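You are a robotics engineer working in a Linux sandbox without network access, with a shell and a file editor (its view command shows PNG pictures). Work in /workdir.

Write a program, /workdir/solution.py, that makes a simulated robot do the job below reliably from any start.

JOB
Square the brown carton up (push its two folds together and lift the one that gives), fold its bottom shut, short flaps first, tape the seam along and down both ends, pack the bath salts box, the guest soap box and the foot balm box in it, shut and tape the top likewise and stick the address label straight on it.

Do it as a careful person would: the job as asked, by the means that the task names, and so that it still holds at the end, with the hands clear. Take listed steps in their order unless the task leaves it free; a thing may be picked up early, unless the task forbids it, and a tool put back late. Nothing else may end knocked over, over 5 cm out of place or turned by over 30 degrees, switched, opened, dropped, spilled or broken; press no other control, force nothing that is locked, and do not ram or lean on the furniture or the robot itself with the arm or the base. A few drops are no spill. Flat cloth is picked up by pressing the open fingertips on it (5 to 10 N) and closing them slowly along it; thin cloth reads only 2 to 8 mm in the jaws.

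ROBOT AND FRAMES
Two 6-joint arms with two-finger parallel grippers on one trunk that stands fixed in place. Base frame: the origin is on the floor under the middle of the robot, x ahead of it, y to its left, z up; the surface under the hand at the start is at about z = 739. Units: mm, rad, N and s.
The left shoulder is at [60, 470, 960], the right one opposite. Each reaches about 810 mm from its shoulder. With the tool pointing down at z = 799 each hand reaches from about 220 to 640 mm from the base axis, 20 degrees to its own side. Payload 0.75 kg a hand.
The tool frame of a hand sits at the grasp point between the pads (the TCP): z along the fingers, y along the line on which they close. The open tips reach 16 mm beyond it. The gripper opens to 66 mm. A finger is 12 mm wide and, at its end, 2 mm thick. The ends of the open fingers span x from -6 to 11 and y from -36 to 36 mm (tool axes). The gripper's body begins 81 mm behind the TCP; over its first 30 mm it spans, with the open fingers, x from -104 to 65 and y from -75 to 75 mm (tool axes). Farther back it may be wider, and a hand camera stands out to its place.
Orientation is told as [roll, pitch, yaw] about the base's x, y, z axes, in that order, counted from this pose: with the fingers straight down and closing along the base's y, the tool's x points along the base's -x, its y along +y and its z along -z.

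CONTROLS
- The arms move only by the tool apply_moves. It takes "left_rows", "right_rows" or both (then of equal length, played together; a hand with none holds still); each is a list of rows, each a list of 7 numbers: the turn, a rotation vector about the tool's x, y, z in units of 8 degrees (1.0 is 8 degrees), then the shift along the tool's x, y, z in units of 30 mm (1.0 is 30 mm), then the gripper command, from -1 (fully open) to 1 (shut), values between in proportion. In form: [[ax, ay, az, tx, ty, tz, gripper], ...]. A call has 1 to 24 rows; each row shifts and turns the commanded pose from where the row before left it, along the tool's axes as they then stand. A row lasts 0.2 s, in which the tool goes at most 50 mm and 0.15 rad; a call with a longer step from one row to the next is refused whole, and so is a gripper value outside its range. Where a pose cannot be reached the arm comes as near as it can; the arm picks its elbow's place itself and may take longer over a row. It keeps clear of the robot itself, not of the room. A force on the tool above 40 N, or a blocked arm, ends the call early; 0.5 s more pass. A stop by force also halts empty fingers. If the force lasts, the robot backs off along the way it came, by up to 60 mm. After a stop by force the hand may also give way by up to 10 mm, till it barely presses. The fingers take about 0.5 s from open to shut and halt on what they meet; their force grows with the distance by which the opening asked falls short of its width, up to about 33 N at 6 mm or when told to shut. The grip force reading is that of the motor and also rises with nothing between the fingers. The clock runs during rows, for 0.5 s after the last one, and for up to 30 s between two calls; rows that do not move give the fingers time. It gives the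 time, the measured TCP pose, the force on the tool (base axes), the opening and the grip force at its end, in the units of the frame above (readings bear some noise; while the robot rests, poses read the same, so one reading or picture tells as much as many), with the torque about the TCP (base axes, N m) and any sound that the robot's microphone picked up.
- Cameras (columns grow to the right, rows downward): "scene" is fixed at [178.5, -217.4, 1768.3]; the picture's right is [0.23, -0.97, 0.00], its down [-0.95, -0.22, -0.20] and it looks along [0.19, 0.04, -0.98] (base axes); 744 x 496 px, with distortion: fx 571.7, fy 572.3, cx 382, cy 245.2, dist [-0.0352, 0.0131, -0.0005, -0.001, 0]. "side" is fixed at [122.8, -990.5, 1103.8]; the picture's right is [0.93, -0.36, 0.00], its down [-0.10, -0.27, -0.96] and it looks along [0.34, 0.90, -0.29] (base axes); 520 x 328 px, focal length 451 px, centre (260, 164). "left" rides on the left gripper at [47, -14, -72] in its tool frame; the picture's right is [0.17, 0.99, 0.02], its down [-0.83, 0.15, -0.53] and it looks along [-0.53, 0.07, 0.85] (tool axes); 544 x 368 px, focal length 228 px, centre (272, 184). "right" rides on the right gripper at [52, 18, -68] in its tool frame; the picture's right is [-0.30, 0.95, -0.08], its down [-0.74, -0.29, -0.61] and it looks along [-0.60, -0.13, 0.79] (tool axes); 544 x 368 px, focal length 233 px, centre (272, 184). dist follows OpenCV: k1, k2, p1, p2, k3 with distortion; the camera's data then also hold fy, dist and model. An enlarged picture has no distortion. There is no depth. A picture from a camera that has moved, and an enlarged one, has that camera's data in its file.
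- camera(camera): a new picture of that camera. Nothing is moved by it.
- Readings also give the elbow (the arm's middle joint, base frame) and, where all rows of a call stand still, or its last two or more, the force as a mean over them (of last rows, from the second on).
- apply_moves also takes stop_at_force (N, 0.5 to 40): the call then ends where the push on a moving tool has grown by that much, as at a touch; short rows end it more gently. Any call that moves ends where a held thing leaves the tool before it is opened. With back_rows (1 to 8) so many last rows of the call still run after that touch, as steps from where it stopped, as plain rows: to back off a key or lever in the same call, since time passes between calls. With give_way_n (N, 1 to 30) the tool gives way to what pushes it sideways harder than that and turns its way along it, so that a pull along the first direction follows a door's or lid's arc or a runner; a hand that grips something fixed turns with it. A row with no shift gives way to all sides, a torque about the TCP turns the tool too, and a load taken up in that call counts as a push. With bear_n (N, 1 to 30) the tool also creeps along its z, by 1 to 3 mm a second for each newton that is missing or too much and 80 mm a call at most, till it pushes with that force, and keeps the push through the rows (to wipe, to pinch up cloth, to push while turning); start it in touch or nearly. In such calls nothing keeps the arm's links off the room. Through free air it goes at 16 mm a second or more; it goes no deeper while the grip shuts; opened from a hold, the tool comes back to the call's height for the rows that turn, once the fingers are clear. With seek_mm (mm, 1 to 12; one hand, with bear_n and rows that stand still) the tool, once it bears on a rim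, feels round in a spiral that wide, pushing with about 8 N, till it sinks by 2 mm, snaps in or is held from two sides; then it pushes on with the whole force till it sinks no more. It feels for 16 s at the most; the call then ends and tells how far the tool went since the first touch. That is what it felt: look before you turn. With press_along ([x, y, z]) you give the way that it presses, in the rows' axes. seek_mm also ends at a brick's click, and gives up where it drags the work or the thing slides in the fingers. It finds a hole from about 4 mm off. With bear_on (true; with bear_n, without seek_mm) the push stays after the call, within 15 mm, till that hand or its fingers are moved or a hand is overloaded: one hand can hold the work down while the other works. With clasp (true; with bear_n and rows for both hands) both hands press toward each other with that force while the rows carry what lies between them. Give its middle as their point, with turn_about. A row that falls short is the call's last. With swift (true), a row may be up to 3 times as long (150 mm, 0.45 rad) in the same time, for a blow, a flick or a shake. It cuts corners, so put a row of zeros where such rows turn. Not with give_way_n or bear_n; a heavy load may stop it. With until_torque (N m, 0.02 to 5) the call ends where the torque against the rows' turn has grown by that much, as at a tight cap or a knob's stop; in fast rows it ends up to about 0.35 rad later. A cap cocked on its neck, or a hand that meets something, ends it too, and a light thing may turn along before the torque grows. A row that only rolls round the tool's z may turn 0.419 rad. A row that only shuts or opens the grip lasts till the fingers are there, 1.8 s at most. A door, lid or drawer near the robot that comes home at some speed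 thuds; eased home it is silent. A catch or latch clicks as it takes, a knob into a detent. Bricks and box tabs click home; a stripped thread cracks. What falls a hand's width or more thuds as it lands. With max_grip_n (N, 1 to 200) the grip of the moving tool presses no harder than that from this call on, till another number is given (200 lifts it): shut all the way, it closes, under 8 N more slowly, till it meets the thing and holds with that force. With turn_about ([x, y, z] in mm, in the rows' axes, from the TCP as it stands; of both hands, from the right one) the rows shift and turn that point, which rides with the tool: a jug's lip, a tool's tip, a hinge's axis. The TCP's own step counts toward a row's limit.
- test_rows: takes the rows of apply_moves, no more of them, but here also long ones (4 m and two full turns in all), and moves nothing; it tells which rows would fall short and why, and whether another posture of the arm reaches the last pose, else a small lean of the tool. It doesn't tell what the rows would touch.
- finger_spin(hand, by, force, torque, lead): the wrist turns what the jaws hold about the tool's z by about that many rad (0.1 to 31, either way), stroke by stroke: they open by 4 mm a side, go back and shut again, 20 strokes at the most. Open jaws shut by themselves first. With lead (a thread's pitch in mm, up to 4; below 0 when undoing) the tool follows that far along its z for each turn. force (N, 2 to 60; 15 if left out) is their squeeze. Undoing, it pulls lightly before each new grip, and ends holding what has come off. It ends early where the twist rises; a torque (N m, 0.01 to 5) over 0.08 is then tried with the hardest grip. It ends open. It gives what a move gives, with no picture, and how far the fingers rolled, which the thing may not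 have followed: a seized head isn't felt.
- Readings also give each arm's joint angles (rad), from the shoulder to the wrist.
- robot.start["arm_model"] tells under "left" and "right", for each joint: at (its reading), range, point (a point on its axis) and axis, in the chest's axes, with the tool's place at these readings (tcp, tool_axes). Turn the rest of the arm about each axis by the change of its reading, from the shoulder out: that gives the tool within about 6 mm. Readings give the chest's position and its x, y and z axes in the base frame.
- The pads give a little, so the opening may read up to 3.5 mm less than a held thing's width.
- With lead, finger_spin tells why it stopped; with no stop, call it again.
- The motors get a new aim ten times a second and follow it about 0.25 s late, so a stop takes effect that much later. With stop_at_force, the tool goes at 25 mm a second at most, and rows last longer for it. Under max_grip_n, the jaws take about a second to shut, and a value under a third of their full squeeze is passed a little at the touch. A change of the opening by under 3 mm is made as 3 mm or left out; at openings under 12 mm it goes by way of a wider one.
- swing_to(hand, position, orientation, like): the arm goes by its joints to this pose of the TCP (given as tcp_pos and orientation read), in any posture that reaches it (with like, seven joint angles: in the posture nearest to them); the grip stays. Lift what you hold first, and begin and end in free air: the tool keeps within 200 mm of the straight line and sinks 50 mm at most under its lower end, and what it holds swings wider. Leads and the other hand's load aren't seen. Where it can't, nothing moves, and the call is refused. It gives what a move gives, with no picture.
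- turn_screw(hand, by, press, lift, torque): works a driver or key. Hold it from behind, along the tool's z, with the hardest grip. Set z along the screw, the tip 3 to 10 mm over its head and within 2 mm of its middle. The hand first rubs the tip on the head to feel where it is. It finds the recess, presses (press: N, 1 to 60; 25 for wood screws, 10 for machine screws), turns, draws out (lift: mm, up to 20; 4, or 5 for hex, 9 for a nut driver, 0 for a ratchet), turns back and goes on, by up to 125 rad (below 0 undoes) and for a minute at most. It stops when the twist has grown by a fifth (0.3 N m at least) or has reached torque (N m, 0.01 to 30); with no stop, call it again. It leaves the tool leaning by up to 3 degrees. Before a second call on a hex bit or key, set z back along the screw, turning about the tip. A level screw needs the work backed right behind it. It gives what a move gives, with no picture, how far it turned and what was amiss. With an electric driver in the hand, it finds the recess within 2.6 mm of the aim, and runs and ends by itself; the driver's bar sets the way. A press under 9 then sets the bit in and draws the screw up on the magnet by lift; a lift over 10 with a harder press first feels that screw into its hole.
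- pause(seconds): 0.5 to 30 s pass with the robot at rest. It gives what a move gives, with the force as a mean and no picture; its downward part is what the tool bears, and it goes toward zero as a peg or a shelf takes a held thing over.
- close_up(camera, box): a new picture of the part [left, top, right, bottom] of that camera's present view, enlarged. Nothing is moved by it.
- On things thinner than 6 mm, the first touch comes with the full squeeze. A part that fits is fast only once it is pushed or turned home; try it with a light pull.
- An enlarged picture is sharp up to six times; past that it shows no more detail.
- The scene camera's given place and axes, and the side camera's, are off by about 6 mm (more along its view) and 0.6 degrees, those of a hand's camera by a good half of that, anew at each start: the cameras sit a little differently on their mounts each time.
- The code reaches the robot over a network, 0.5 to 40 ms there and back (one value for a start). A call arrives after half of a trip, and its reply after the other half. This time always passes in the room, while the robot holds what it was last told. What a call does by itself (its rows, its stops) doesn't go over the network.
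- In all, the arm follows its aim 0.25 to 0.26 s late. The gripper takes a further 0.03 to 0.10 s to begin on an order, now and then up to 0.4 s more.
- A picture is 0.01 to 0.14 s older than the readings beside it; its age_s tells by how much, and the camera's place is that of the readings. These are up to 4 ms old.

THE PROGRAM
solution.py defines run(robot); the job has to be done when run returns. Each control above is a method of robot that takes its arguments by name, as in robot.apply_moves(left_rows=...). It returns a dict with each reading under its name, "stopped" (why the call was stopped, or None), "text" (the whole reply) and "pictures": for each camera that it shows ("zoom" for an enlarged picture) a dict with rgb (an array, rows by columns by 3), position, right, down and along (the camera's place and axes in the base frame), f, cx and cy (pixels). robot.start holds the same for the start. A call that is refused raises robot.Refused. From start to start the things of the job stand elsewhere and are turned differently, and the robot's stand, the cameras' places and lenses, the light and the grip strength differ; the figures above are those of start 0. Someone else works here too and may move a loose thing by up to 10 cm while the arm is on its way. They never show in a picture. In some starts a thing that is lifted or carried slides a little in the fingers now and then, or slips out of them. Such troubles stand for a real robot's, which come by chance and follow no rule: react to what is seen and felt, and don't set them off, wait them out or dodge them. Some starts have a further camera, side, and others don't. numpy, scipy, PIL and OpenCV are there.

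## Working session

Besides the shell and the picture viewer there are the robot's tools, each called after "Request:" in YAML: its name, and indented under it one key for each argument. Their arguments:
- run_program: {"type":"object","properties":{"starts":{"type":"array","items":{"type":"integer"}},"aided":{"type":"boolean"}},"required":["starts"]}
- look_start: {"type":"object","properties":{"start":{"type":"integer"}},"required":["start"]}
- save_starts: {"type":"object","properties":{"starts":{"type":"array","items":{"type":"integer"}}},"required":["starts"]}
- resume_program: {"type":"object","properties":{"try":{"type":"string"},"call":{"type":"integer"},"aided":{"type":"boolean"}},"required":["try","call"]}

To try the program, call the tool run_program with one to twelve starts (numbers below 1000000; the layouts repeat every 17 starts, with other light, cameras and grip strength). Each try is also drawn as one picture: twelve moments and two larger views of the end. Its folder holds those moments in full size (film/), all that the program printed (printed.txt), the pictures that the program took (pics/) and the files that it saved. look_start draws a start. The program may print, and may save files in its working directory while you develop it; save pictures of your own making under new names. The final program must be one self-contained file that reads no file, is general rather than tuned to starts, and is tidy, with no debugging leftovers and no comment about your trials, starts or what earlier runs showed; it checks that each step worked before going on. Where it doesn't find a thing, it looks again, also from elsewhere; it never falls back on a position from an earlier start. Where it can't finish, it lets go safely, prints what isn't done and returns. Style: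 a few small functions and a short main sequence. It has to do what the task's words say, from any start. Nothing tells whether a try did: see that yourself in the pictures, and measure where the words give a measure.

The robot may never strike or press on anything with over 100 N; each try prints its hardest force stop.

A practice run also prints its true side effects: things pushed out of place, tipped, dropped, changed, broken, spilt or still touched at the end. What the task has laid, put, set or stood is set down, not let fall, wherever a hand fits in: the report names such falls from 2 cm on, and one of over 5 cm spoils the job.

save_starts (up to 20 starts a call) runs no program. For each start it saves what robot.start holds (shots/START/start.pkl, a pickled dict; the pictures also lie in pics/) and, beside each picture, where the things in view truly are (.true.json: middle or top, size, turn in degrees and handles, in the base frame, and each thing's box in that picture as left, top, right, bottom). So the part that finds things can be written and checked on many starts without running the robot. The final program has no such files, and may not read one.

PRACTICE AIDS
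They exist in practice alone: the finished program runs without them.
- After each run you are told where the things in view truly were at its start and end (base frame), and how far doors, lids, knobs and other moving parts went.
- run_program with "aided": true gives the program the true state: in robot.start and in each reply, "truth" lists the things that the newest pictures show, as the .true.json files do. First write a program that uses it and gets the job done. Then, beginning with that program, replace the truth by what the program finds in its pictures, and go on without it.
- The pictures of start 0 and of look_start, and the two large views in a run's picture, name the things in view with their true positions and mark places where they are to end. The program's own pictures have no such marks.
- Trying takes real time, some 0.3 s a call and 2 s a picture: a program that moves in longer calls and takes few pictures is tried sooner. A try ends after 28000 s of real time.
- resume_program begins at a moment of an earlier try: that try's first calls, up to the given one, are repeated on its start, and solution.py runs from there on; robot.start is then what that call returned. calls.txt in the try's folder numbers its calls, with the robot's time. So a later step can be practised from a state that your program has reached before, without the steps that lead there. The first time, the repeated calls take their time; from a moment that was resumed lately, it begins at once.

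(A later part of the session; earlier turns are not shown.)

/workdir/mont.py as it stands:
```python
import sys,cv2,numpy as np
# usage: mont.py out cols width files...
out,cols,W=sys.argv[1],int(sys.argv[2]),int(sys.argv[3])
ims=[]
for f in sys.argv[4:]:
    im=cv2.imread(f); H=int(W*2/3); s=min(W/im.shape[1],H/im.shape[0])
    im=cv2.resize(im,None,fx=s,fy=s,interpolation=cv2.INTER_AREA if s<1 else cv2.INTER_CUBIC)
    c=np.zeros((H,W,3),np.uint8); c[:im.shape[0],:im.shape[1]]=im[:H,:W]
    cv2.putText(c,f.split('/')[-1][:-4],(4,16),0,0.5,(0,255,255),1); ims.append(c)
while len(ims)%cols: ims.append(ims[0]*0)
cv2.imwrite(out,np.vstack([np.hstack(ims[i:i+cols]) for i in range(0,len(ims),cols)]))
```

```bash
cd /workdir; ls runs/121_start53/pics/*.png | tail -62 | xargs -n1 basename | tr '\n' ' '; python3 mont.py w/a.png 6 310 $(ls runs/121_start53/pics/*.png | tail -60 | head -30); python3 mont.py w/b.png 6 310 $(ls runs/121_start53/pics/*.png | tail -30)
```

```text
463_left.png 464_right.png 466_zoom.png 489_zoom.png 490_zoom.png 491_zoom.png 492_zoom.png 495_left.png 509_zoom.png 510_zoom.png 513_right.png 524_zoom.png 526_right.png 542_zoom.png 545_right.png 564_zoom.png 565_zoom.png 567_left.png 590_zoom.png 591_zoom.png 593_left.png 619_zoom.png 620_zoom.png 621_zoom.png 622_zoom.png 624_left.png 638_zoom.png 639_zoom.png 642_right.png 656_zoom.png 669_zoom.png 670_zoom.png 671_zoom.png 672_zoom.png 673_zoom.png 674_zoom.png 675_zoom.png 678_left.png 681_zoom.png 685_left.png 702_zoom.png 703_zoom.png 706_right.png 724_zoom.png 725_zoom.png 726_zoom.png 727_zoom.png 728_zoom.png 729_zoom.png 731_left.png 744_zoom.png 745_zoom.png 748_right.png 763_zoom.png 764_zoom.png 765_zoom.png 766_zoom.png 768_left.png 772_left.png 775_right.png 778_right.png 781_right.png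 
```

View /workdir/w/a.png

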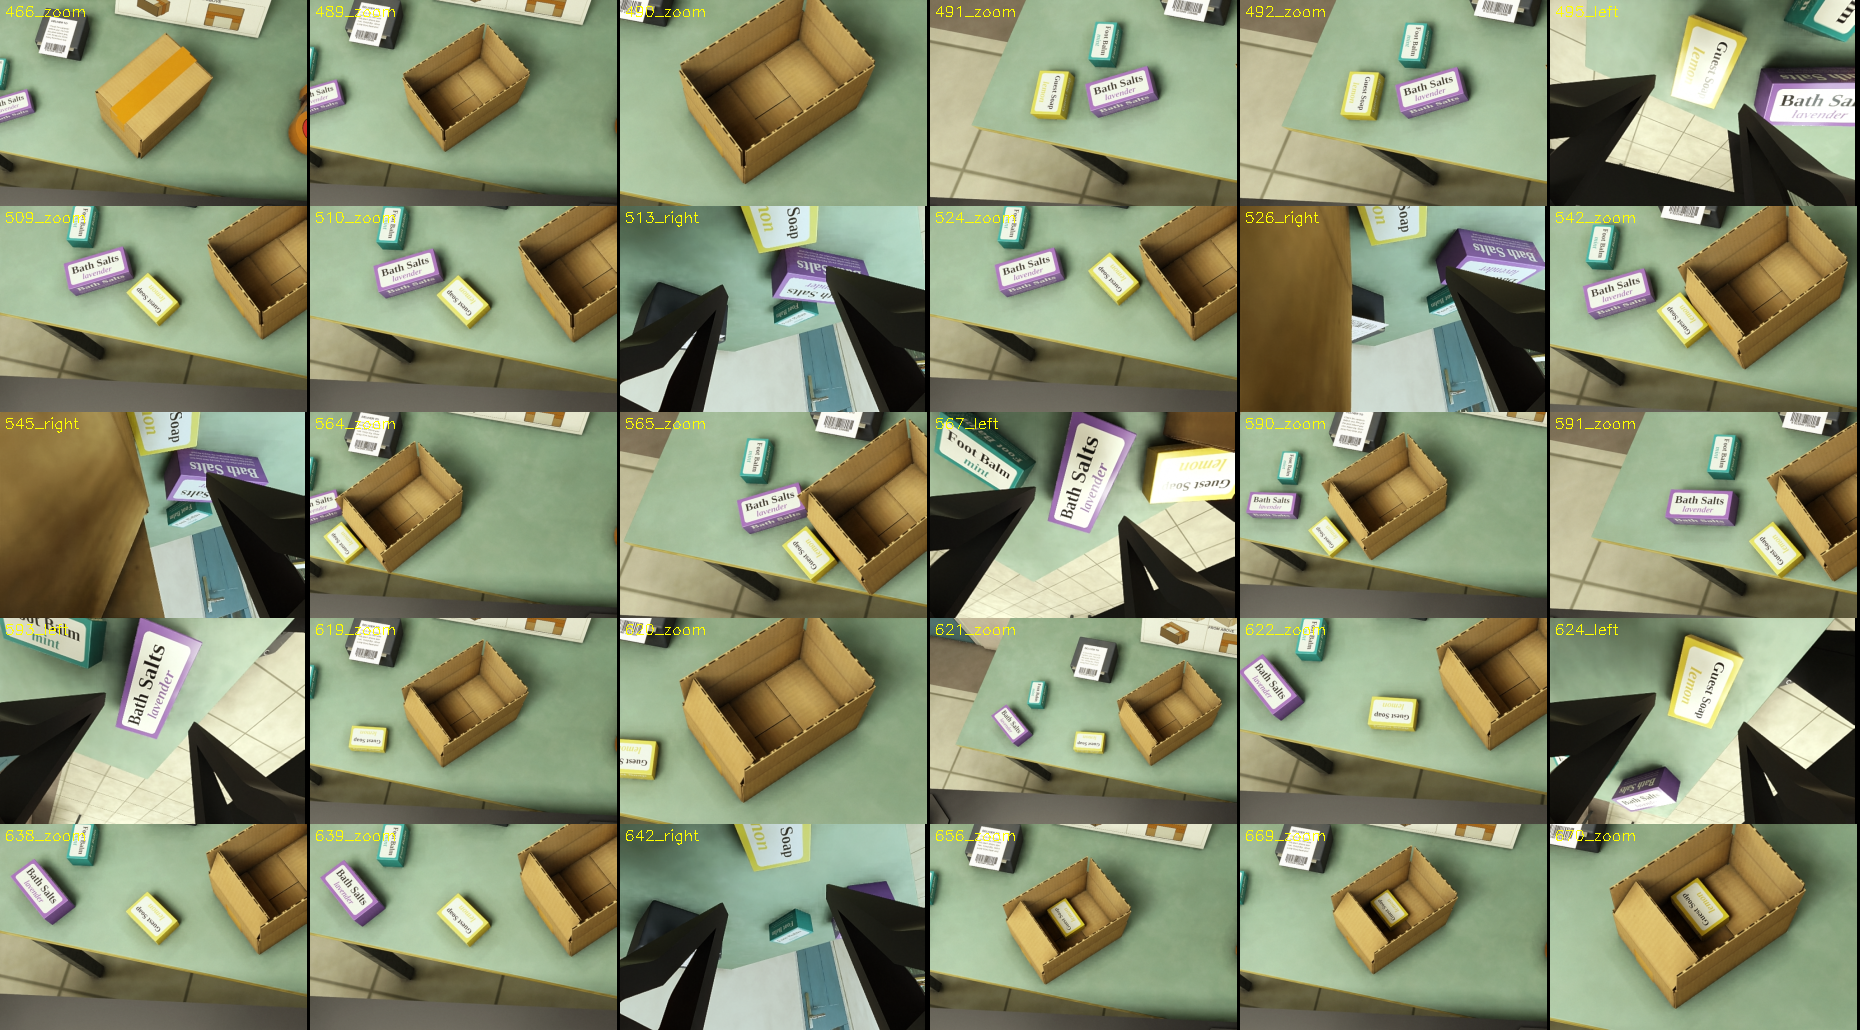

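View /workdir/w/b.png

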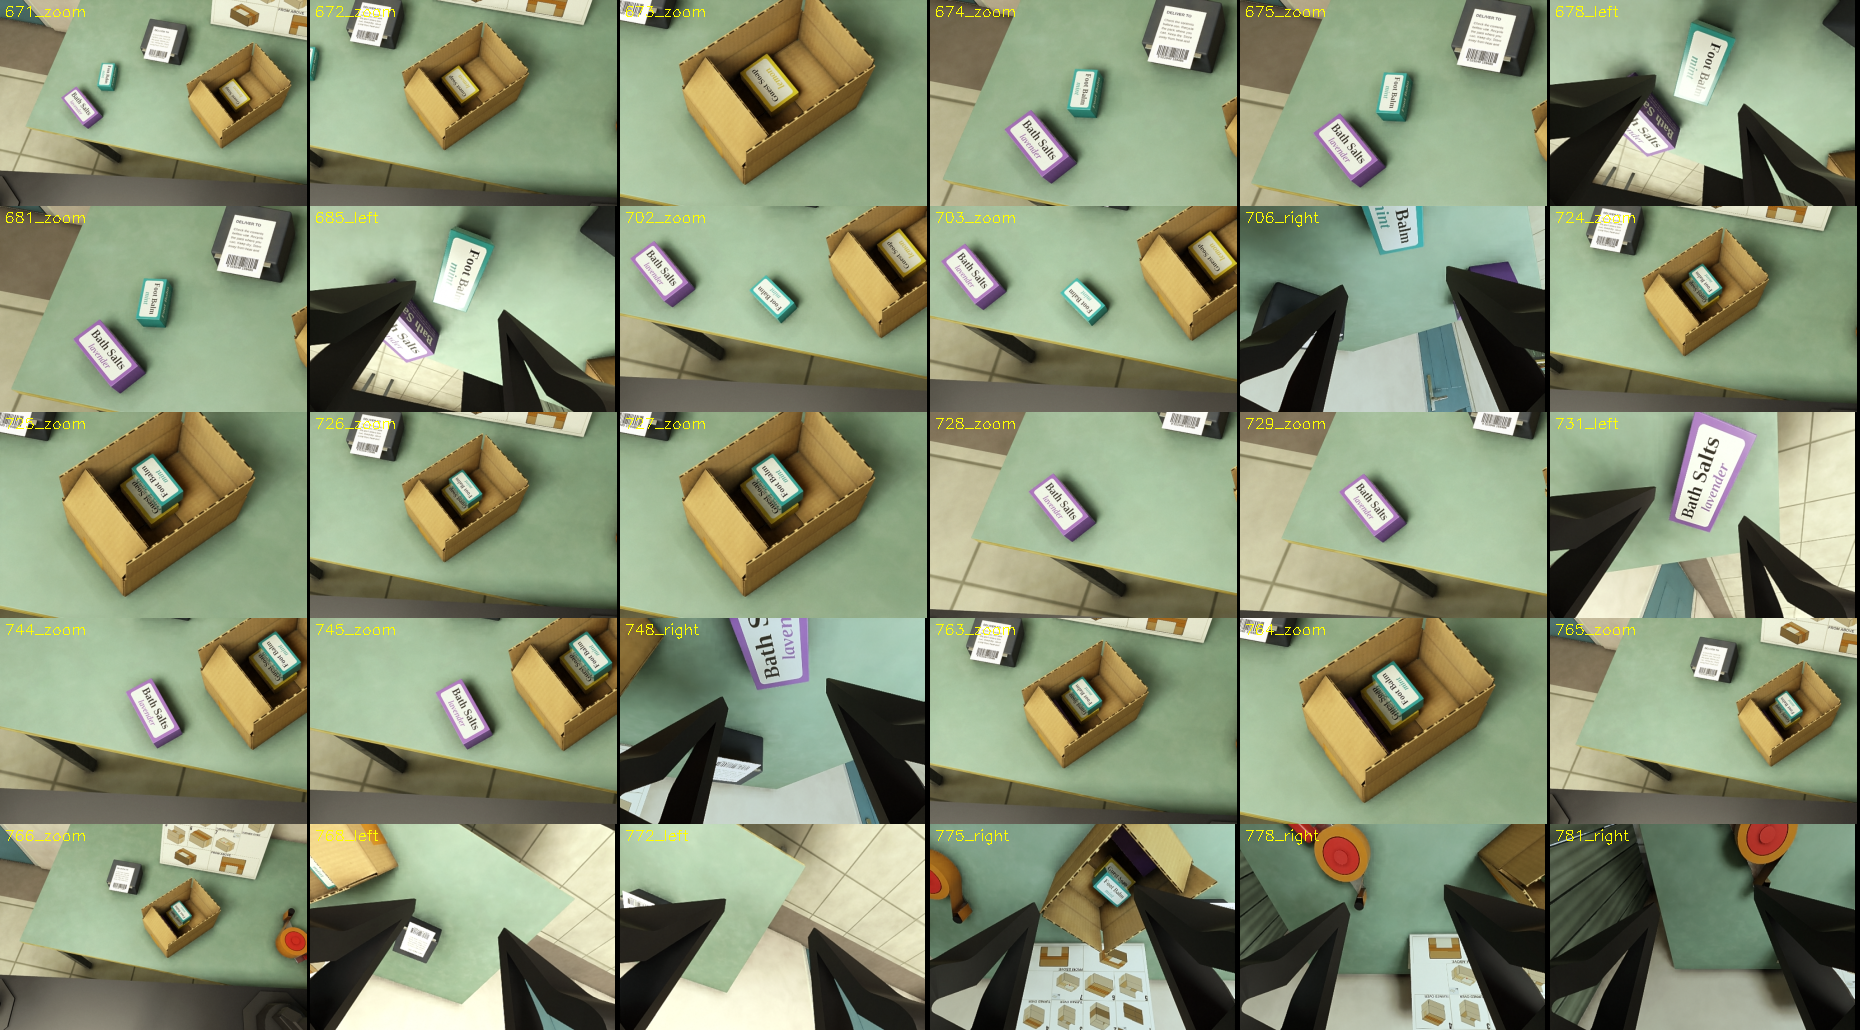

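```bash
cd /workdir; python3 mont.py w/a.png 6 310 $(ls runs/121_start62/pics/*.png | tail -24); cat src/j_flip.py src/l_label.py
```

```text
# ---------------------------------------------------------------- placing the carton and turning it over

PIVOT, CLASP = -24, 6


def clasp_poses(middle, yaw, angle=0, off=0):
    """Shut fingertips nearly square on both end walls. They roll with the carton, the left ones less, as its weight helps."""
    reach = (LONG / 2 + CARD + 1 + off) * heading(yaw)
    return (tips_at(middle - reach, leaning(heading(yaw - 12), 84, np.interp(angle, [0, 50, 140, 180], [-70, -20, -20, 20]))),
            tips_at(middle + reach, leaning(heading(yaw + 169), 82, 170 - angle)))


def carry(cell, steps):
    """Clasp the carton at the first of some places (middle, yaw, roll), take it through the others and let go."""
    left, right = zip(*(clasp_poses(*step) for step in steps))
    cell.arrive(*clasp_poses(*steps[0], 9))
    cell.move(left[0], right[0], speed=40)
    cell.push = {"left": CLASP * heading(steps[0][1]), "right": -CLASP * heading(steps[0][1])}
    cell.trace = lambda i: [(np.array(T[1:4]) @ (cell.tips("left") - T[0]), np.array(T[1:4]) @ (cell.tips("right") - T[0]), bearing(T[1]), 57 * T[1][2], "roll", bearing([T[3][2], -T[3] @ heading(steps[0][1] + 90)])) for T in [tcarton(cell)]][0]  # DEV
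    cell.move(list(left), list(right), speed=80)
    cell.push = {h: 0 * Z for h in HANDS}
    cell.move(left[-1], right[-1], rest=1)
    cell.move(*clasp_poses(*steps[-1], 9), speed=60)


def clasps(carton):
    """The hands' poses at both ends of a roll."""
    return [pair for angle in (0, 180) for pair in zip(HANDS, clasp_poses(carton.at(0, 0, -PIVOT if carton.flaps[4] else PIVOT), carton.yaw, angle, 9))]


def workplace_margins(cell, carton):
    """The room that both hands have for all that they do at the standing carton."""
    upright, fixed = bool(carton.flaps[4]), cell.obstacles("carton", "gun", *BOXES)
    yield cell.on_table(carton.at(-110, -75, 0)) / 2 + 25 + 15 * upright
    yield cell.on_table(carton.at(110, -75, 0))
    yield gap(carton.blocks(), cell.obstacles("carton", *BOXES) + gun_blocks(cell.gun_home)) - 25
    yield -138 - carton.middle[1] if upright else 595 - stretch("right", tips_at(carton.at(-25, 77, 110), DOWN))
    for hand, pose in clasps(carton)[:2 + 2 * upright]:
        yield min(gap(hand_blocks(hand, pose, 0), fixed) + 8 - 12 * upright, 3 * best_posture(hand, [pose])[1] + 3)
    for name in STOWAGE if upright else ():
        yield 3 * best_posture("right", stowing_path(carton, name, np.array(BOXES[name][1]) / 2))[1]
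    yield 595 - stretch("left", steady_pose(carton))
    for step in (END + 4, 22, -44), UP_AND_OVER[1], OVER[-1], (-END, 0, 58):
        pose = carried(USUAL_HOLD, ORIGIN, gun_at(carton, *step))
        yield 570 - stretch("right", pose)
        yield gap(hand_blocks("right", pose), fixed) - 10


def find_workplace(cell, upright):
    """The carton where it has to stand, bottom up or upright."""
    wanted = (403, -165, -48) if upright else (403, -175, -48)
    places = sorted(itertools.product(range(365, 461, 10), range(-235, -119, 10), range(-62, -41, 2)),
                    key=lambda place: norm(np.subtract(place, wanted) * [1, 1, 4]))
    return best((standing(cell, *place, 90, (0,) * 4 + (90 * upright,) * 4) for place in places),
                lambda carton: workplace_margins(cell, carton), 12, "stand the carton")


def working_room(carton):
    return [block(*carton[:2], [-240, -105, -130], [170, 105, 130])] + [b for hand, pose in clasps(carton) for b in hand_blocks(hand, pose, 0)]


def shifting_steps(old, new):
    """From above the carton to its upper half, and with it to a new place; an upright one slides."""
    height, lift, roll = (-PIVOT, 0, 180) if old.flaps[4] else (25, 15, 0)
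    return [(old.at(0, 0, 130), old.yaw, roll, 18)] + [(carton.at(0, 0, height + up), carton.yaw, roll)
                                                       for carton, up in ((old, 0), (old, lift), (new, lift), (new, -2))]


def reach_clasp(cell, steps):
    cell.reach(*map(list, zip(*(clasp_poses(*step) for step in steps))), left_width=0, right_width=0)


def in_place(cell, slack=1):
    return norm(cell.carton.middle - cell.workplace.middle) < 22 * slack and abs(cell.carton.yaw - cell.workplace.yaw) < 4.5 * slack


def keep_in_place(cell, *expected):
    """Look at the standing carton with the hands away, and bring it back if it has strayed from the workplace."""
    goal = cell.workplace
    for _ in range(4):
        cell.park()
        carton = see_standing(cell, *expected)
        if in_place(cell):
            return carton
        clear_boxes(cell, working_room(carton))
        clear_gun(cell, working_room(carton))
        steps = shifting_steps(carton, goal)
        reach_clasp(cell, steps)
        carry(cell, steps[1:])
        cell.move(*clasp_poses(*shifting_steps(goal, carton)[0]))
        cell.carton = goal._replace(flaps=carton.flaps)
    raise Failed("the carton would not stay in its place")


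def turn_over(cell):
    """Carry the carton to the workplace by its upper half, take it again lower down and roll it over."""
    new = cell.workplace = find_workplace(cell, upright=True)
    clear_boxes(cell, working_room(new))
    clear_gun(cell, working_room(cell.carton) + working_room(new))
    cell.park()
    moved = standing(cell, *new.middle[:2], new.yaw)
    across = shifting_steps(see_standing(cell), moved)
    over = ([(moved.at(0, 0, PIVOT), new.yaw, 0)] + [(moved.at(0, 0, PIVOT + 55), new.yaw, angle) for angle in np.linspace(0, 180, 7)]
            + [(new.at(0, 0, -PIVOT), new.yaw, 180)])
    reach_clasp(cell, across + over)
    carry(cell, across[1:])
    carry(cell, over)
    cell.move(*clasp_poses(new.at(0, 0, 190), new.yaw, 180, 24))
    cell.carton = new


# ---------------------------------------------------------------- the label

def label_grasp(label, askew, roll, back, up, dip):
    """One finger over and one under the label's free end, which bends up with them."""
    R = label[1] @ about_y(dip)
    return tips_at(label[0] + label[1] @ [-19 - back, 0, up] - 24 * R[:, 0], R @ leaning(heading(askew), 90, roll))


def label_spot(carton):
    return carton.at(0, 24, HALF_HEIGHT[0] + CARD / 2), carton.axes


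def label_paths(label, spot, askew, roll, dip):
    """The left hand's ways to draw the label off the feeder and to lay it down, far end first."""
    low = -24 * sin(dip)
    return ([label_grasp(label, askew, roll, *step, dip) for step in ((28, 60), (28, low), (1, low), (0, 0), (25, 25), (45, 110))],
            [label_grasp(spot, askew, roll, *step) for step in ((0, 110, 0), (-15, 65, 24), (-5, 25, 26), (0, 2, 28), (38, 20, 28), (60, 70, 28))])


def plan_label(cell):
    def margins(paths):
        for path in paths:
            yield 592 - max(stretch("left", pose) for pose in path)
            yield from cell.margins("left", path, cell.obstacles("feeder"), 36)
        yield gap(hand_blocks("left", paths[0][1], 36), TRUNK) - 10

    return best((label_paths(cell.label, label_spot(cell.carton), askew, roll, dip)
                 for dip in (20, 30) for askew in (-30, -38, -20, -46) for roll in (90, -90)), margins, 10, "handle the label")


def dab_pose(carton, *place):
    middle, axes = label_spot(carton)
    return tips_at(middle + axes @ place, axes @ leaning(heading(110), 24))


def draw_forward(cell, distance):
    """Slide the shut carton toward the right shoulder under the fingertips."""
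    path = [tips_at(cell.carton.at(0, -40 - y, HALF_HEIGHT[0] + z), cell.carton.axes @ leaning(Y, 0))
            for y, z in ((0, 50), (0, 0), (distance, 0), (distance, 50))]
    cell.reach(right=path, right_width=0, height=950)
    cell.move(right=path[1], speed=60)
    cell.bear("right", 7)
    cell.move(right=path[2], speed=50)
    cell.bear("right", 0)
    cell.move(right=path[3])
    cell.park()
    cell.carton = cell.carton._replace(middle=cell.carton.at(0, -distance, 0))


def take_label(cell):
    """Draw the label off the feeder and hold it over the carton. Gives the way down, for how it sits in the fingers."""
    for _ in range(8):
        cell.park()
        cell.see_label(cell.label[0], 200)
        carton = see_standing(cell)
        take, lay = plan_label(cell)
        room = gap(hand_blocks("left", take[1], 36), carton.blocks())
        if room < 8:
            draw_forward(cell, 25 - room)
            continue
        cell.reach(take, left_width=36, height=980)
        seen = refind_label(cell.eyes.around(cell.label[0], 120), cell.label)
        if seen is not None and norm(seen[0] - cell.label[0]) < 4:
            cell.arrive(take[1])
            cell.track(take[2], speed=50)
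            cell.grip["left"] = 1
            cell.move(take[3], speed=15, rest=4)
            cell.move(take[4:], speed=60)
            cell.reach(lay, height=980)
            cell.settle(lay[0])
            middle, axes = shifted(label_spot(carton), 103 * Z)
            seen = find_label(cell.eyes.around(middle, 110), middle[2], shortest=84)  # it droops
            cell.say("label", seen and (axes.T @ (seen[0] - middle), rotvec(axes.T @ seen[1])[2]))  # DEV
            if seen is not None:
                return [carried(carried(lay[0], seen, (middle, axes)), lay[0], pose) for pose in lay]
    raise Failed("the label could not be taken")


def stick_label(cell):
    """Lay the label along the seam, hold it down while the fingers draw back from its glue, and press it on all over."""
    lay = take_label(cell)
    cell.arrive(lay[:2], speed=80)
    cell.track(lay[2:4], speed=50)
    hold = [dab_pose(cell.carton, 25, 0, z) for z in (60, 0)]
    dabs = [dab_pose(cell.carton, x, y, z) for x in (0, 40, -40) for y in (0, -24, 24) for z in (25, -5, -5, -5, 25)]
    cell.reach(right=hold + dabs, right_width=0, height=950)
    cell.move(right=hold, speed=60)
    cell.bear("right", 6)
    cell.grip["left"] = 0.5
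    cell.shift(7 * Z, rest=3)
    cell.move(lay[4:], speed=50)
    cell.park("left")
    cell.bear("right", 0)
    cell.move(right=hold[:1] + dabs, speed=70)
    cell.park()
    middle, axes = label_spot(see_standing(cell))
    seen = cell.seek("address label", lambda view: find_label(view, middle[2]), middle, 150)
    cell.say("label lies", axes.T @ (seen[0] - middle), rotvec(axes.T @ seen[1])[2])  # DEV
    if norm(seen[0] - middle) > 40 or norm(rotvec(axes.T @ seen[1])) > 8:
        raise Failed("the label does not lie straight on the carton")
```

View /workdir/w/a.png

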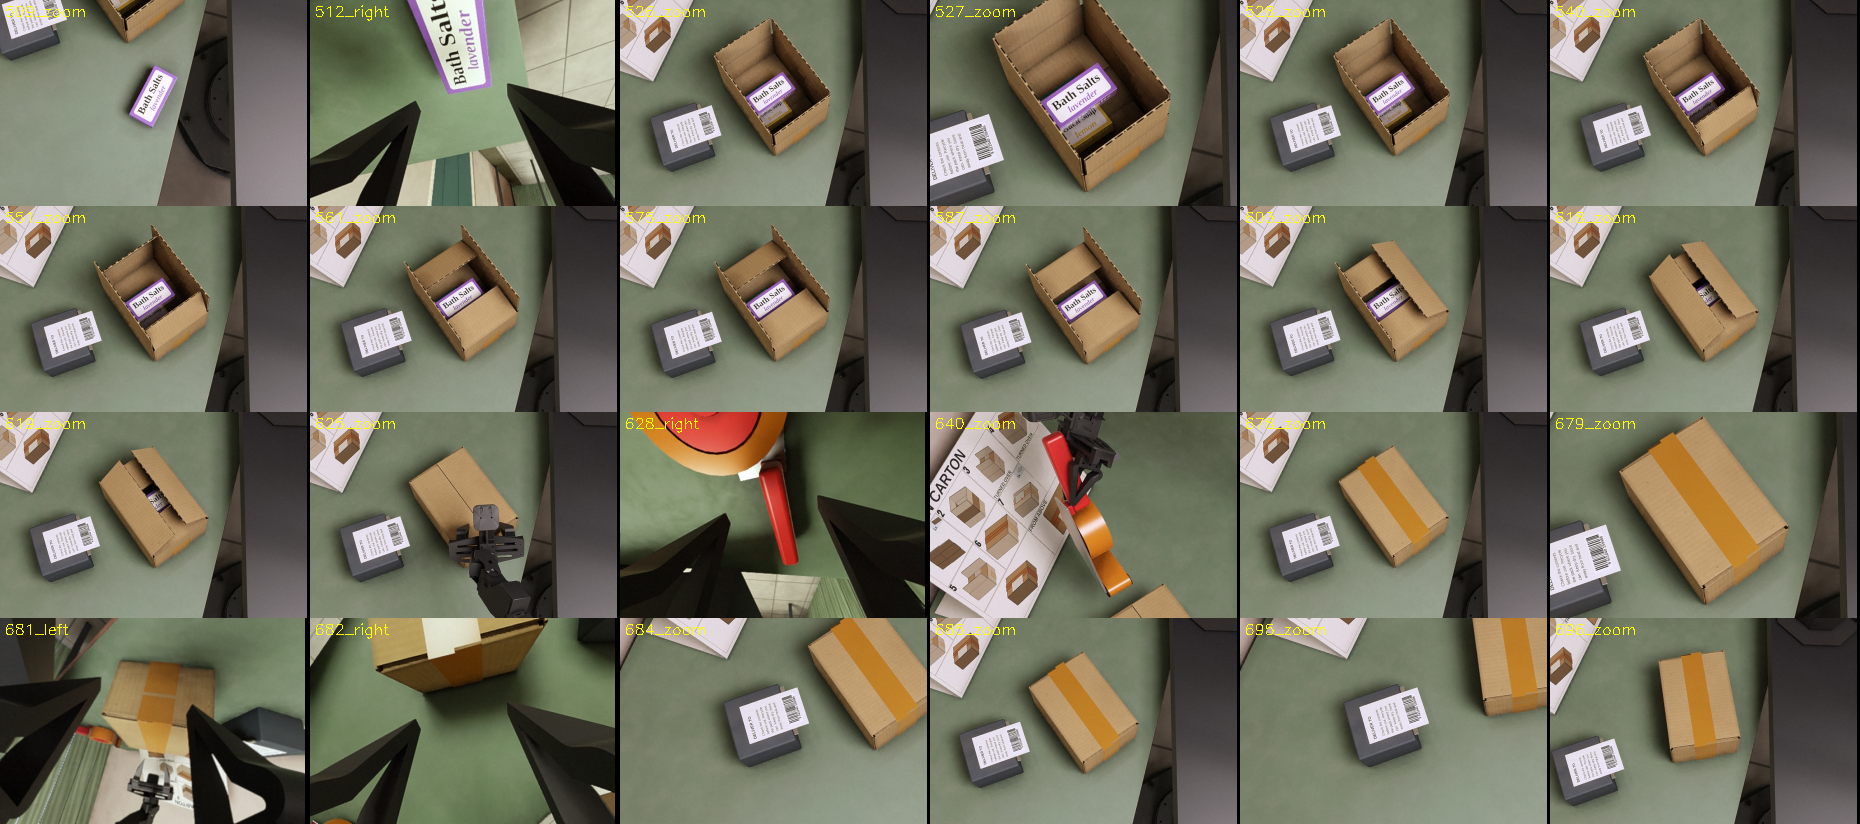

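```bash
cd /workdir; cat src/c3_find.py src/c1_sight.py; grep -n "LIMITS\|^PARK\|RANGE" src/a1_geom.py
```

```text
# ---------------------------------------------------------------- finding the things

def patches(view, mask, height, smooth=3):
    """The patches of a mask as rectangles on a level plane, the largest first: middle, length, width, yaw, fill."""
    mask = cv2.morphologyEx(mask.astype(np.uint8), cv2.MORPH_OPEN, np.ones((smooth, smooth)))
    found = []
    for contour in cv2.findContours(mask, cv2.RETR_EXTERNAL, cv2.CHAIN_APPROX_SIMPLE)[0]:
        ground = view.points(contour[:, 0], height)[:, :2].astype(np.float32)
        middle, (a, b), yaw = cv2.minAreaRect(ground)
        if a * b > 150 and 150 < middle[0] < 1000 and abs(middle[1]) < 900:
            found.append((np.r_[middle, height], max(a, b), min(a, b), yaw + 90 * (b > a), cv2.contourArea(ground) / (a * b)))
    return sorted(found, key=lambda p: -p[1] * p[2] * p[4])


def flat_mask(view):
    return view.mask(BROWN[:4] + (0.33,))


def find_flat(view, table):
    """x, y and yaw of the flat carton's lower long wall."""
    for middle, length, width, yaw, fill in patches(view, flat_mask(view), table + 8, 5):
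        if abs(length - 370) < 30 and abs(width - 252) < 30 and fill > 0.6:
            def slot(a):
                return sample(view.bright, view.pixels(middle + np.mgrid[-42:-29, -110:111:44, :1].T[0, [0, 5]] @ about_z(a).T)).min(1).sum()
            yaw = wrap(min(yaw, yaw + 180, key=slot))
            x, seen = fit(lambda x: [(view, view.pose, lying(*x[:2], table, x[2]).blocks(), flat_mask(view))],
                          np.r_[(middle - 75 * heading(yaw))[:2], yaw], [20, 20, 5], (12, 6))
            return x


BOXES = {"guest soap": ((66, 26, 0.25, 1, 0.25), (80, 52, 30)),
         "bath salts": ((268, 35, 0.22, 1, 0.1), (110, 52, 40)),
         "foot balm": ((181, 22, 0.32, 1, 0.2), (75, 40, 36))}
RED, AMBER, WHITE, GREEN = (0, 17, 0.5, 1, 0.12), (37, 18, 0.3, 1, 0.12), (0, 180, 0, 0.2, 0), (150, 35, 0.09, 0.36, 0.2)


def filled(view, mask, gap_mm):
    """A mask with the gaps up to some width and the holes in it closed."""
    dot = cv2.getStructuringElement(cv2.MORPH_ELLIPSE, (view.span(gap_mm),) * 2)
    return ndimage.binary_fill_holes(cv2.morphologyEx(mask.astype(np.uint8), cv2.MORPH_CLOSE, dot))


def pale(view):
    """Where the picture shows white paper."""
    blue = view.rgb[..., 2]
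    small = cv2.resize(blue, None, fx=1 / 8, fy=1 / 8, interpolation=cv2.INTER_AREA)
    around = cv2.resize(ndimage.percentile_filter(small, 55, min(view.span(25), 41)), blue.shape[::-1])
    overexposed = (view.rgb / view.gain).min(-1) > 0.8
    return (view.vivid < 0.3) & (blue > 1.18 * around) & (overexposed | ~view.mask(GREEN))


def find_box(view, name, floor):
    """A box as a block whose x runs along its top: by the white field in its colour or, on another face, by that alone."""
    colour, size = BOXES[name]
    rated = []
    fields = filled(view, pale(view), 6) & ~((view.vivid > 0.32) & (view.bright > 0.2))
    for middle, length, width, yaw, fill in patches(view, fields, floor + size[2], 5):
        if 0.74 < length / size[0] < 1.16 and 0.6 < width / size[1] < 1.2 and fill > 0.75:
            near = view.pixels(middle + np.mgrid[-1:1:41j, -1:1:41j, :1].T[0] * [length / 2 + 12, width / 2 + 12, 0] @ about_z(yaw).T)
            votes = {other: sample(view.mask(BOXES[other][0]), near).mean() for other in BOXES}
            rated.append((2 * votes[name] - sum(votes.values()), middle, yaw, size))
    faces = [filled(view, view.mask(colour) & (view.vivid > vivid), 6) for vivid in (0, 0.3, 0.4)]
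    for middle, length, width, yaw, fill in (patch for mask in faces for patch in patches(view, mask, floor + 30, 5)):
        for sides in np.array(size)[[[0, 1, 2], [0, 2, 1]]]:
            slant = np.abs(about_z(yaw).T @ unit(view.pose[0] - middle)) * sides[2]
            off = norm([length, width] - sides[:2] - slant[:2])
            rated.append((0.03 - off / 700 - (fill < 0.75), middle, yaw, sides))
    vote, middle, yaw, sides = max(rated, key=lambda r: r[0], default=(0,) * 4)
    return (np.r_[middle[:2], floor + sides[2] / 2], about_z(yaw), np.array(sides) / 2) if vote > 0.01 else None


def hull(shape, pixels):
    return cv2.fillConvexPoly(np.zeros(shape, np.uint8), cv2.convexHull(pixels.astype(np.int32)), 1)


def refind_box(view, name, box, floor):
    """A box that stands about where it stood, with its true size; a part of its outline will do."""
    near = hull(view.hue.shape, view.pixels(corners([(*box[:2], box[2] + [16, 16, 2])])))
    coloured = cv2.morphologyEx(near * view.mask(BOXES[name][0]), cv2.MORPH_OPEN, np.ones((3, 3)))
    if not coloured.any():
        return None
    glare = near * (view.rgb[..., 0] > 0.95 * view.rgb[..., 1]) * (view.bright > 0.9 * np.median(view.bright[coloured > 0]))
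    masks = [hull(near.shape, cv2.findNonZero(m)) for m in (coloured, near * ndimage.binary_propagation(coloured, mask=glare))]

    def model(x):
        return np.r_[x[:2], floor + x[3] * box[2][2] + x[4]], about_z(x[2]), x[3] * box[2]

    x, seen = max((fit(lambda x: [(view, view.pose, [model(x)], mask)], [*box[0][:2], bearing(box[1][:, 0]), scale, 0],
                       [8, 8, 8, 0.05, 3], (16, 7, 3), step=3) for mask in masks for scale in (0.95, 1.05)), key=lambda r: r[1][0])
    refind_box.dbg = x, seen, model(x), masks[1]  # DEV
    return model([*x[:4], 0]) if seen[0] > 0.55 else None


def disc(pose, middle, radius, low, high, count):
    return [block(pose[0] + pose[1] @ middle, pose[1] @ about_z(180 * i / count),
                  *(np.array([radius, radius * np.tan(np.pi / 2 / count), 0]) * s + z * Z for s, z in ((-1, low), (1, high))))
            for i in range(count)]


ROLL, ROLLER = np.array([38, 9, 0]), np.array([142, -51, 0])


def gun_blocks(pose):
    return ([block(*pose, [-153, -29, -14], [-26, -6, 14]), block(*pose, [80, -63, -29], [154, -5, 29])]
            + disc(pose, ROLL, 53, -29, 29, 4))


def refind_gun(view, gun):
    """The tape gun that lies about where it lay, by its red handle and hub."""
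    def pose(x):
        return np.r_[x[:2], gun[0][2]], about_z(x[2])

    mask = view.mask(RED)
    x, seen = fit(lambda x: [(view, view.pose, gun_blocks(pose(x))[:1] + disc(pose(x), ROLL, 37, 23, 25, 9), mask)],
                  [*gun[0][:2], bearing(gun[1][:, 0])], [20, 20, 10], (12, 5), step=4)
    refind_gun.dbg = x, seen  # DEV
    return pose(x) if seen[0] > 0.45 else None


def find_gun(view, table):
    """The pose of the tape gun as it lies on its side: x runs from the handle to the roller. The widest red thing is its hub."""
    mask, ground = view.mask(RED), np.mgrid[150:950:2, -950:500:2, :1].T[0] + (table + 53) * Z
    radius = 2 * ndimage.distance_transform_edt(ndimage.binary_fill_holes(sample(mask, view.pixels(ground)) > 0.5))
    hub, handle = ground.reshape(-1, 3)[radius.argmax()], np.mgrid[-150:-30:10, -33:-1:3, :1].T[0]
    gun = max(((hub - R @ ROLL - 24 * Z, R) for R in map(about_z, range(0, 360, 2))),
              key=lambda gun: sample(mask, view.pixels(gun[0] + handle @ gun[1].T)).mean())
    return refind_gun(view, gun) if radius.max() > 27 else None


def label_block(pose):
    return block(*pose, [-57, -38, -0.2], [57, 38, 0.2])


def refind_label(view, label):
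    """The label where it about lies; a part of its outline will do."""
    mask, height = filled(view, pale(view), 5), label[0][2]
    x, seen = fit(lambda x: [(view, view.pose, [label_block((np.r_[x[:2], height], about_z(x[2])))], mask)],
                  [*label[0][:2], bearing(label[1][:, 0])], [10, 10, 5], (6, 3), step=3)
    refind_label.dbg = seen  # DEV
    return (np.r_[x[:2], height], about_z(wrap(x[2], 180))) if seen[0] > 0.3 else None


def find_label(view, height, shortest=100):
    """The pose of the address label at a height: x runs along it, away from the robot."""
    for middle, length, width, yaw, fill in patches(view, filled(view, pale(view), 5), height, view.span(16)):
        if shortest < length < 128 and abs(width - 76) < 12 and fill > 0.8:
            label = np.r_[middle[:2], height], about_z(wrap(yaw, 180))
            return refind_label(view, label) or label


def find_leaflet(view, table):
    """The standing leaflet as blocks: its foot is the nearest long line with table before it and white behind."""
    green, white, rated = view.mask(GREEN), view.mask(WHITE[:4] + (0.5,)) & ~view.mask(GREEN), []
    for yaw in range(-36, 37, 3):
        grid = np.mgrid[480:900:4, -900:500:10, table:table + 1].T[0] @ about_z(yaw).T
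        before, behind = (sample(m, view.pixels(grid + d * heading(yaw))) for m, d in ((green, -8), (white, 8)))
        score = ndimage.uniform_filter1d(before * behind, 42, axis=0, mode="constant") - np.arange(grid.shape[1]) / 400
        rated.append((score.max(), grid.reshape(-1, 3)[score.argmax()], about_z(yaw)))
    score, *foot = max(rated, key=lambda r: r[0])
    return [block(*foot, [d, -215, 0], [193 - d, 215, 2.76 * (d + 32)]) for d in (0, 32, 64) if score > 0.2]


def find_table(view, table):
    """The table's front and left edges, each as its inward direction and its distance: lines with green behind them only."""
    green = view.mask(GREEN)
    bare = ~green & (view.bright > 0.03) & (view.vivid < 0.36)

    def edge(yaw, grid):
        before, behind, beyond = (sample(mask, view.pixels((grid.T[0] + [d, 0, table]) @ about_z(yaw).T))
                                  for mask, d in ((bare, -6), (green, 6), (green, -20)))
        score = (before * behind - beyond).mean(0)
        return score.max(), yaw, grid[0, score.argmax(), 0, 0]

    front = max(edge(yaw, np.mgrid[120:420:3, -560:400:8, :1]) for yaw in range(-24, 25))
    return [(heading(yaw), distance) for _, yaw, distance in (front, edge(front[1] - 90, np.mgrid[-700:-200:3, 250:750:8, :1]))]


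# ---------------------------------------------------------------- pictures

TABLE = 738


class View:
    """A picture with its pinhole camera, its colours balanced on the green of the table."""

    def __init__(self, picture, gain=None):
        rgb, self.f = picture["rgb"], picture["f"]
        self.centre = np.array([picture["cx"], picture["cy"]]) - 0.5
        axes = np.column_stack([picture[k] for k in ("right", "down", "along")])
        self.pose = np.array(picture["position"], float), Rotation.from_matrix(axes).as_matrix()
        if "dist" in picture:
            K = np.array([[self.f, 0, self.centre[0]], [0, self.f, self.centre[1]], [0, 0, 1]])
            rgb = cv2.undistort(rgb, K * [1, picture["fy"] / self.f, 1], np.array(picture["dist"]), None, K)
        rgb = cv2.GaussianBlur(rgb.astype(np.float32), (0, 0), 0.8) / 255
        self.gain = self.balance(rgb) if gain is None else gain
        self.rgb = (rgb * self.gain).astype(np.float32)
        self.hue, self.vivid, self.bright = cv2.split(cv2.cvtColor(self.rgb, cv2.COLOR_RGB2HSV))

    def pixels(self, points, pose=None):
        eye, axes = pose or self.pose
        d = (points - eye) @ axes
        return self.centre + self.f * d[..., :2] / np.maximum(d[..., 2:], 1)

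    def points(self, pixels, height):
        """Where the rays through pixels meet a level plane."""
        d = (np.asarray(pixels) - self.centre) / self.f @ self.pose[1].T[:2] + self.pose[1][:, 2]
        return self.pose[0] + d * (height - self.pose[0][2]) / d[..., 2:]

    def span(self, length):
        """About how many pixels a length on the table takes up; an odd number."""
        return int(length * self.f / (self.pose[0][2] - TABLE)) | 1

    def mask(self, colour):
        hue, spread, least, most, bright = colour
        return ((np.abs(wrap(self.hue - hue)) <= spread) & (self.vivid >= least) & (self.vivid <= most)
                & (self.bright > bright))

    def balance(self, rgb):
        """The gains that give the table, the greenest large area before the robot, its usual colour."""
        ground = self.points(np.indices(rgb.shape[1::-1]).T, TABLE)
        rgb = rgb[(np.abs(ground[..., :2] - [480, -70]) < [160, 500]).all(-1)]
        rgb = rgb[rgb[:, 1] > 0.45 * np.percentile(rgb[:, 1], 85)]
        redness = rgb[:, 0] / rgb[:, 1]
        return np.array([0.41, 0.5, 0.46]) / np.median(rgb[np.abs(redness - np.percentile(redness, 12)) < 0.07], axis=0)


def sample(image, pixels):
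    uv = np.asarray(pixels, np.float32)
    values = cv2.remap(np.asarray(image, np.float32), uv.reshape(len(uv), -1, 2), None, cv2.INTER_LINEAR)
    return values.reshape(uv.shape[:-1] + image.shape[2:])


def depths(blocks, eye, points):
    """How far beyond each point its ray from the eye first meets a block."""
    if not blocks:
        return np.full(len(points), np.inf)
    c, R, h = (np.array(v) for v in zip(*blocks))
    start, way = np.einsum("bi,bij->bj", eye - c, R), np.einsum("pi,bij->pbj", points - eye, R) + 1e-9
    near, far = ((s * np.sign(way) * h - start) / way for s in (-1, 1))
    t = np.where((near.max(-1) < far.min(-1)) & (near.max(-1) > 0), near.max(-1), np.inf).min(-1)
    return (t - 1) * np.linalg.norm(points - eye, axis=1)


def rims(blocks, eye, step):
    """Points along the blocks' outlines: the block's number, then place, tangent and outward way in its axes."""
    rows = []
    for b, (c, R, h) in enumerate(blocks):
        e = R.T @ (eye - c)
        for i, j, k in (0, 1, 2), (1, 2, 0), (2, 0, 1):
            n = int(2 * h[i] / step)
            for sj, sk in (1, 1), (1, -1), (-1, 1), (-1, -1):
                if (sj * e[j] > h[j]) != (sk * e[k] > h[k]):
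                    along, out = np.eye(3)[i], sj * np.eye(3)[j] + sk * np.eye(3)[k]
                    rows += [np.r_[b, h * (out + along * ((2 * m + 1) / n - 1)), along, out] for m in range(n)]
    return np.array(rows)


def placed(blocks, number, local):
    c, R = (np.array(v)[number] for v in list(zip(*blocks))[:2])
    return c + np.einsum("pij,pj->pi", R, local)


def edges(view, pose, blocks, inside, reach, inner, step):
    """Seek a thing's edges across its expected outline, up to reach mm off it."""
    rim, eye = rims(blocks, pose[0], step), pose[0]
    number, local = rim[:, 0].astype(int), rim[:, 1:4]
    points = placed(blocks, number, local)
    out = np.cross(placed(blocks, number, local + rim[:, 4:7]) - points, points - eye)
    out *= (np.sign((out * (placed(blocks, number, local + rim[:, 7:]) - points)).sum(1)) / np.linalg.norm(out, axis=1))[:, None]
    behind = np.minimum(*(depths(blocks, eye, points + d * out) for d in (2, 7)))
    at = view.pixels(points, pose)
    keep = ((behind > (12 if inner else 1e6)) & (depths(view.hiding, eye, points) > 0)
            & (at > 3).all(1) & (at < np.array(view.hue.shape[::-1]) - 4).all(1) & ((points - eye) @ pose[1][:, 2] > 30))
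    if keep.sum() < 3:
        return None
    at, across, free = at[keep], view.pixels((points + out)[keep], pose) - at[keep], np.isinf(behind[keep])
    scale = np.linalg.norm(across, axis=1)
    across /= scale[:, None]
    half = int(reach * np.median(scale)) + 7
    line = at[:, None] + np.arange(-half, half + 1)[:, None] * across[:, None]
    tone = sum(np.log(sample(view.rgb, line + d * across[:, None, ::-1] * [1, -1]) + 0.05) for d in (-1.5, 0, 1.5)) / 3
    own, lit = sample(inside, line), sample(view.bright, line) > 0.02
    change = np.linalg.norm(np.exp(tone[:, 2:]) - np.exp(tone[:, :-2]), axis=2)
    before, here, after = change[:, 2:-4], change[:, 3:-3], change[:, 4:-2]
    good = ((here > before) & (here >= after) & (here > 0.015) & (own[:, :-8] + own[:, 1:-7] > 0.9) & lit[:, 8:]
            & ((own[:, 8:] + own[:, 7:-1] < 1.1) | ~free[:, None]))
    offset = np.arange(4 - half, half - 3) + 0.5 * (before - after) / np.minimum(before - 2 * here + after, -1e-9)
    best = np.argsort(-here * good, axis=1)[:, :3]
    found = np.take_along_axis(np.where(good, offset, 1e3), best, axis=1) + (at * across).sum(1)[:, None]
    return number[keep], local[keep], across / scale[:, None], found / scale[:, None]


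def misses(view, pose, blocks, match):
    """How many mm each point of an outline lies off the nearest edge that was seen for it."""
    number, local, across, found = match
    off = (view.pixels(placed(blocks, number, local), pose) * across).sum(1)[:, None] - found
    return np.take_along_axis(off, np.abs(off).argmin(1)[:, None], axis=1)[:, 0]


def softened(miss, scale):
    """A miss that counts ever less, the less likely it is to be the right edge."""
    return miss / np.hypot(miss, scale)


def fit(scenery, guess, doubt, reaches, inner=False, step=6, also=lambda x: []):
    """Adjust a model's numbers till its outline lies on the edges seen.

    scenery(numbers) lists (view, camera pose, blocks, mask of the thing's colour). Gives the numbers
    and, for each view, the share of the outline that was found."""
    x = guess = np.array(guess, float)
    for reach in reaches:
        matches = [edges(*sight, reach, inner, step) for sight in scenery(x)]

        def errors(y):
            return [np.zeros(0) if m is None else misses(*sight[:3], m) for sight, m in zip(scenery(y), matches)]

        def costs(y):
            return np.r_[softened(np.concatenate(errors(y)), reach / 2), (y - guess) / doubt, also(y)]

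        x = optimize.least_squares(costs, x, x_scale=doubt, ftol=1e-5, max_nfev=30).x
    return x, np.array([(np.abs(e) < 2).sum() / max(len(e), 20) for e in errors(x)])


class Eyes:
    """Takes pictures and knows how far the cameras sit off their given places."""

    def __init__(self, arms):
        self.arms, self.whole = arms, None
        self.gain, self.mount = {}, {camera: np.zeros(6) for camera in HANDS + ("scene",)}

    def look(self, camera="scene", points=None):
        """A picture; from the scene camera, the part of it that holds the points."""
        arms = self.arms
        if points is None:
            picture = arms.call("camera", camera=camera)["pictures"][camera]
        else:
            at, size = self.whole.pixels(points), np.array(self.whole.hue.shape[::-1])
            low = np.clip(at.min(0), 0, size - 60)
            box = np.r_[low, np.clip(at.max(0), low + 60, size)]
            picture = arms.call("close_up", camera=camera, box=[int(v) for v in box])["pictures"]["zoom"]
        view = View(picture, self.gain.get(camera))
        view.camera, view.given, self.gain[camera] = camera, view.pose, view.gain
        if camera in HANDS:
            view.joints, view.tool = arms.joints(camera) - arms.offsets[camera], arms.reading(camera)
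        view.hiding = [b for h in HANDS for b in hand_blocks(h, arms.pose(h), arms.width(h))[:8 if h == camera else None]]
        view.pose = corrected(view, self.mount[camera], arms.offsets.get(camera))
        if camera == "scene" and points is None:
            self.whole = view
        return view

    def around(self, point, radius):
        return self.look("scene", point + radius * np.array([heading(a) for a in range(0, 360, 30)]))


def corrected(view, mount, offsets):
    eye, axes = view.given
    pose = eye + axes @ mount[:3], axes @ turn(mount[3:], 1)
    return nudged(view.camera, pose, view.joints, offsets) if view.camera in HANDS else pose
93:LIMITS = np.array([[-175, 175], [-104, 70], [2, 178], [-175, 175], [-105, 126], [-175, 175]])
157:    return float(min(*(q - LIMITS[:, 0]), *(LIMITS[:, 1] - q), abs(q[4]) - 12))
```

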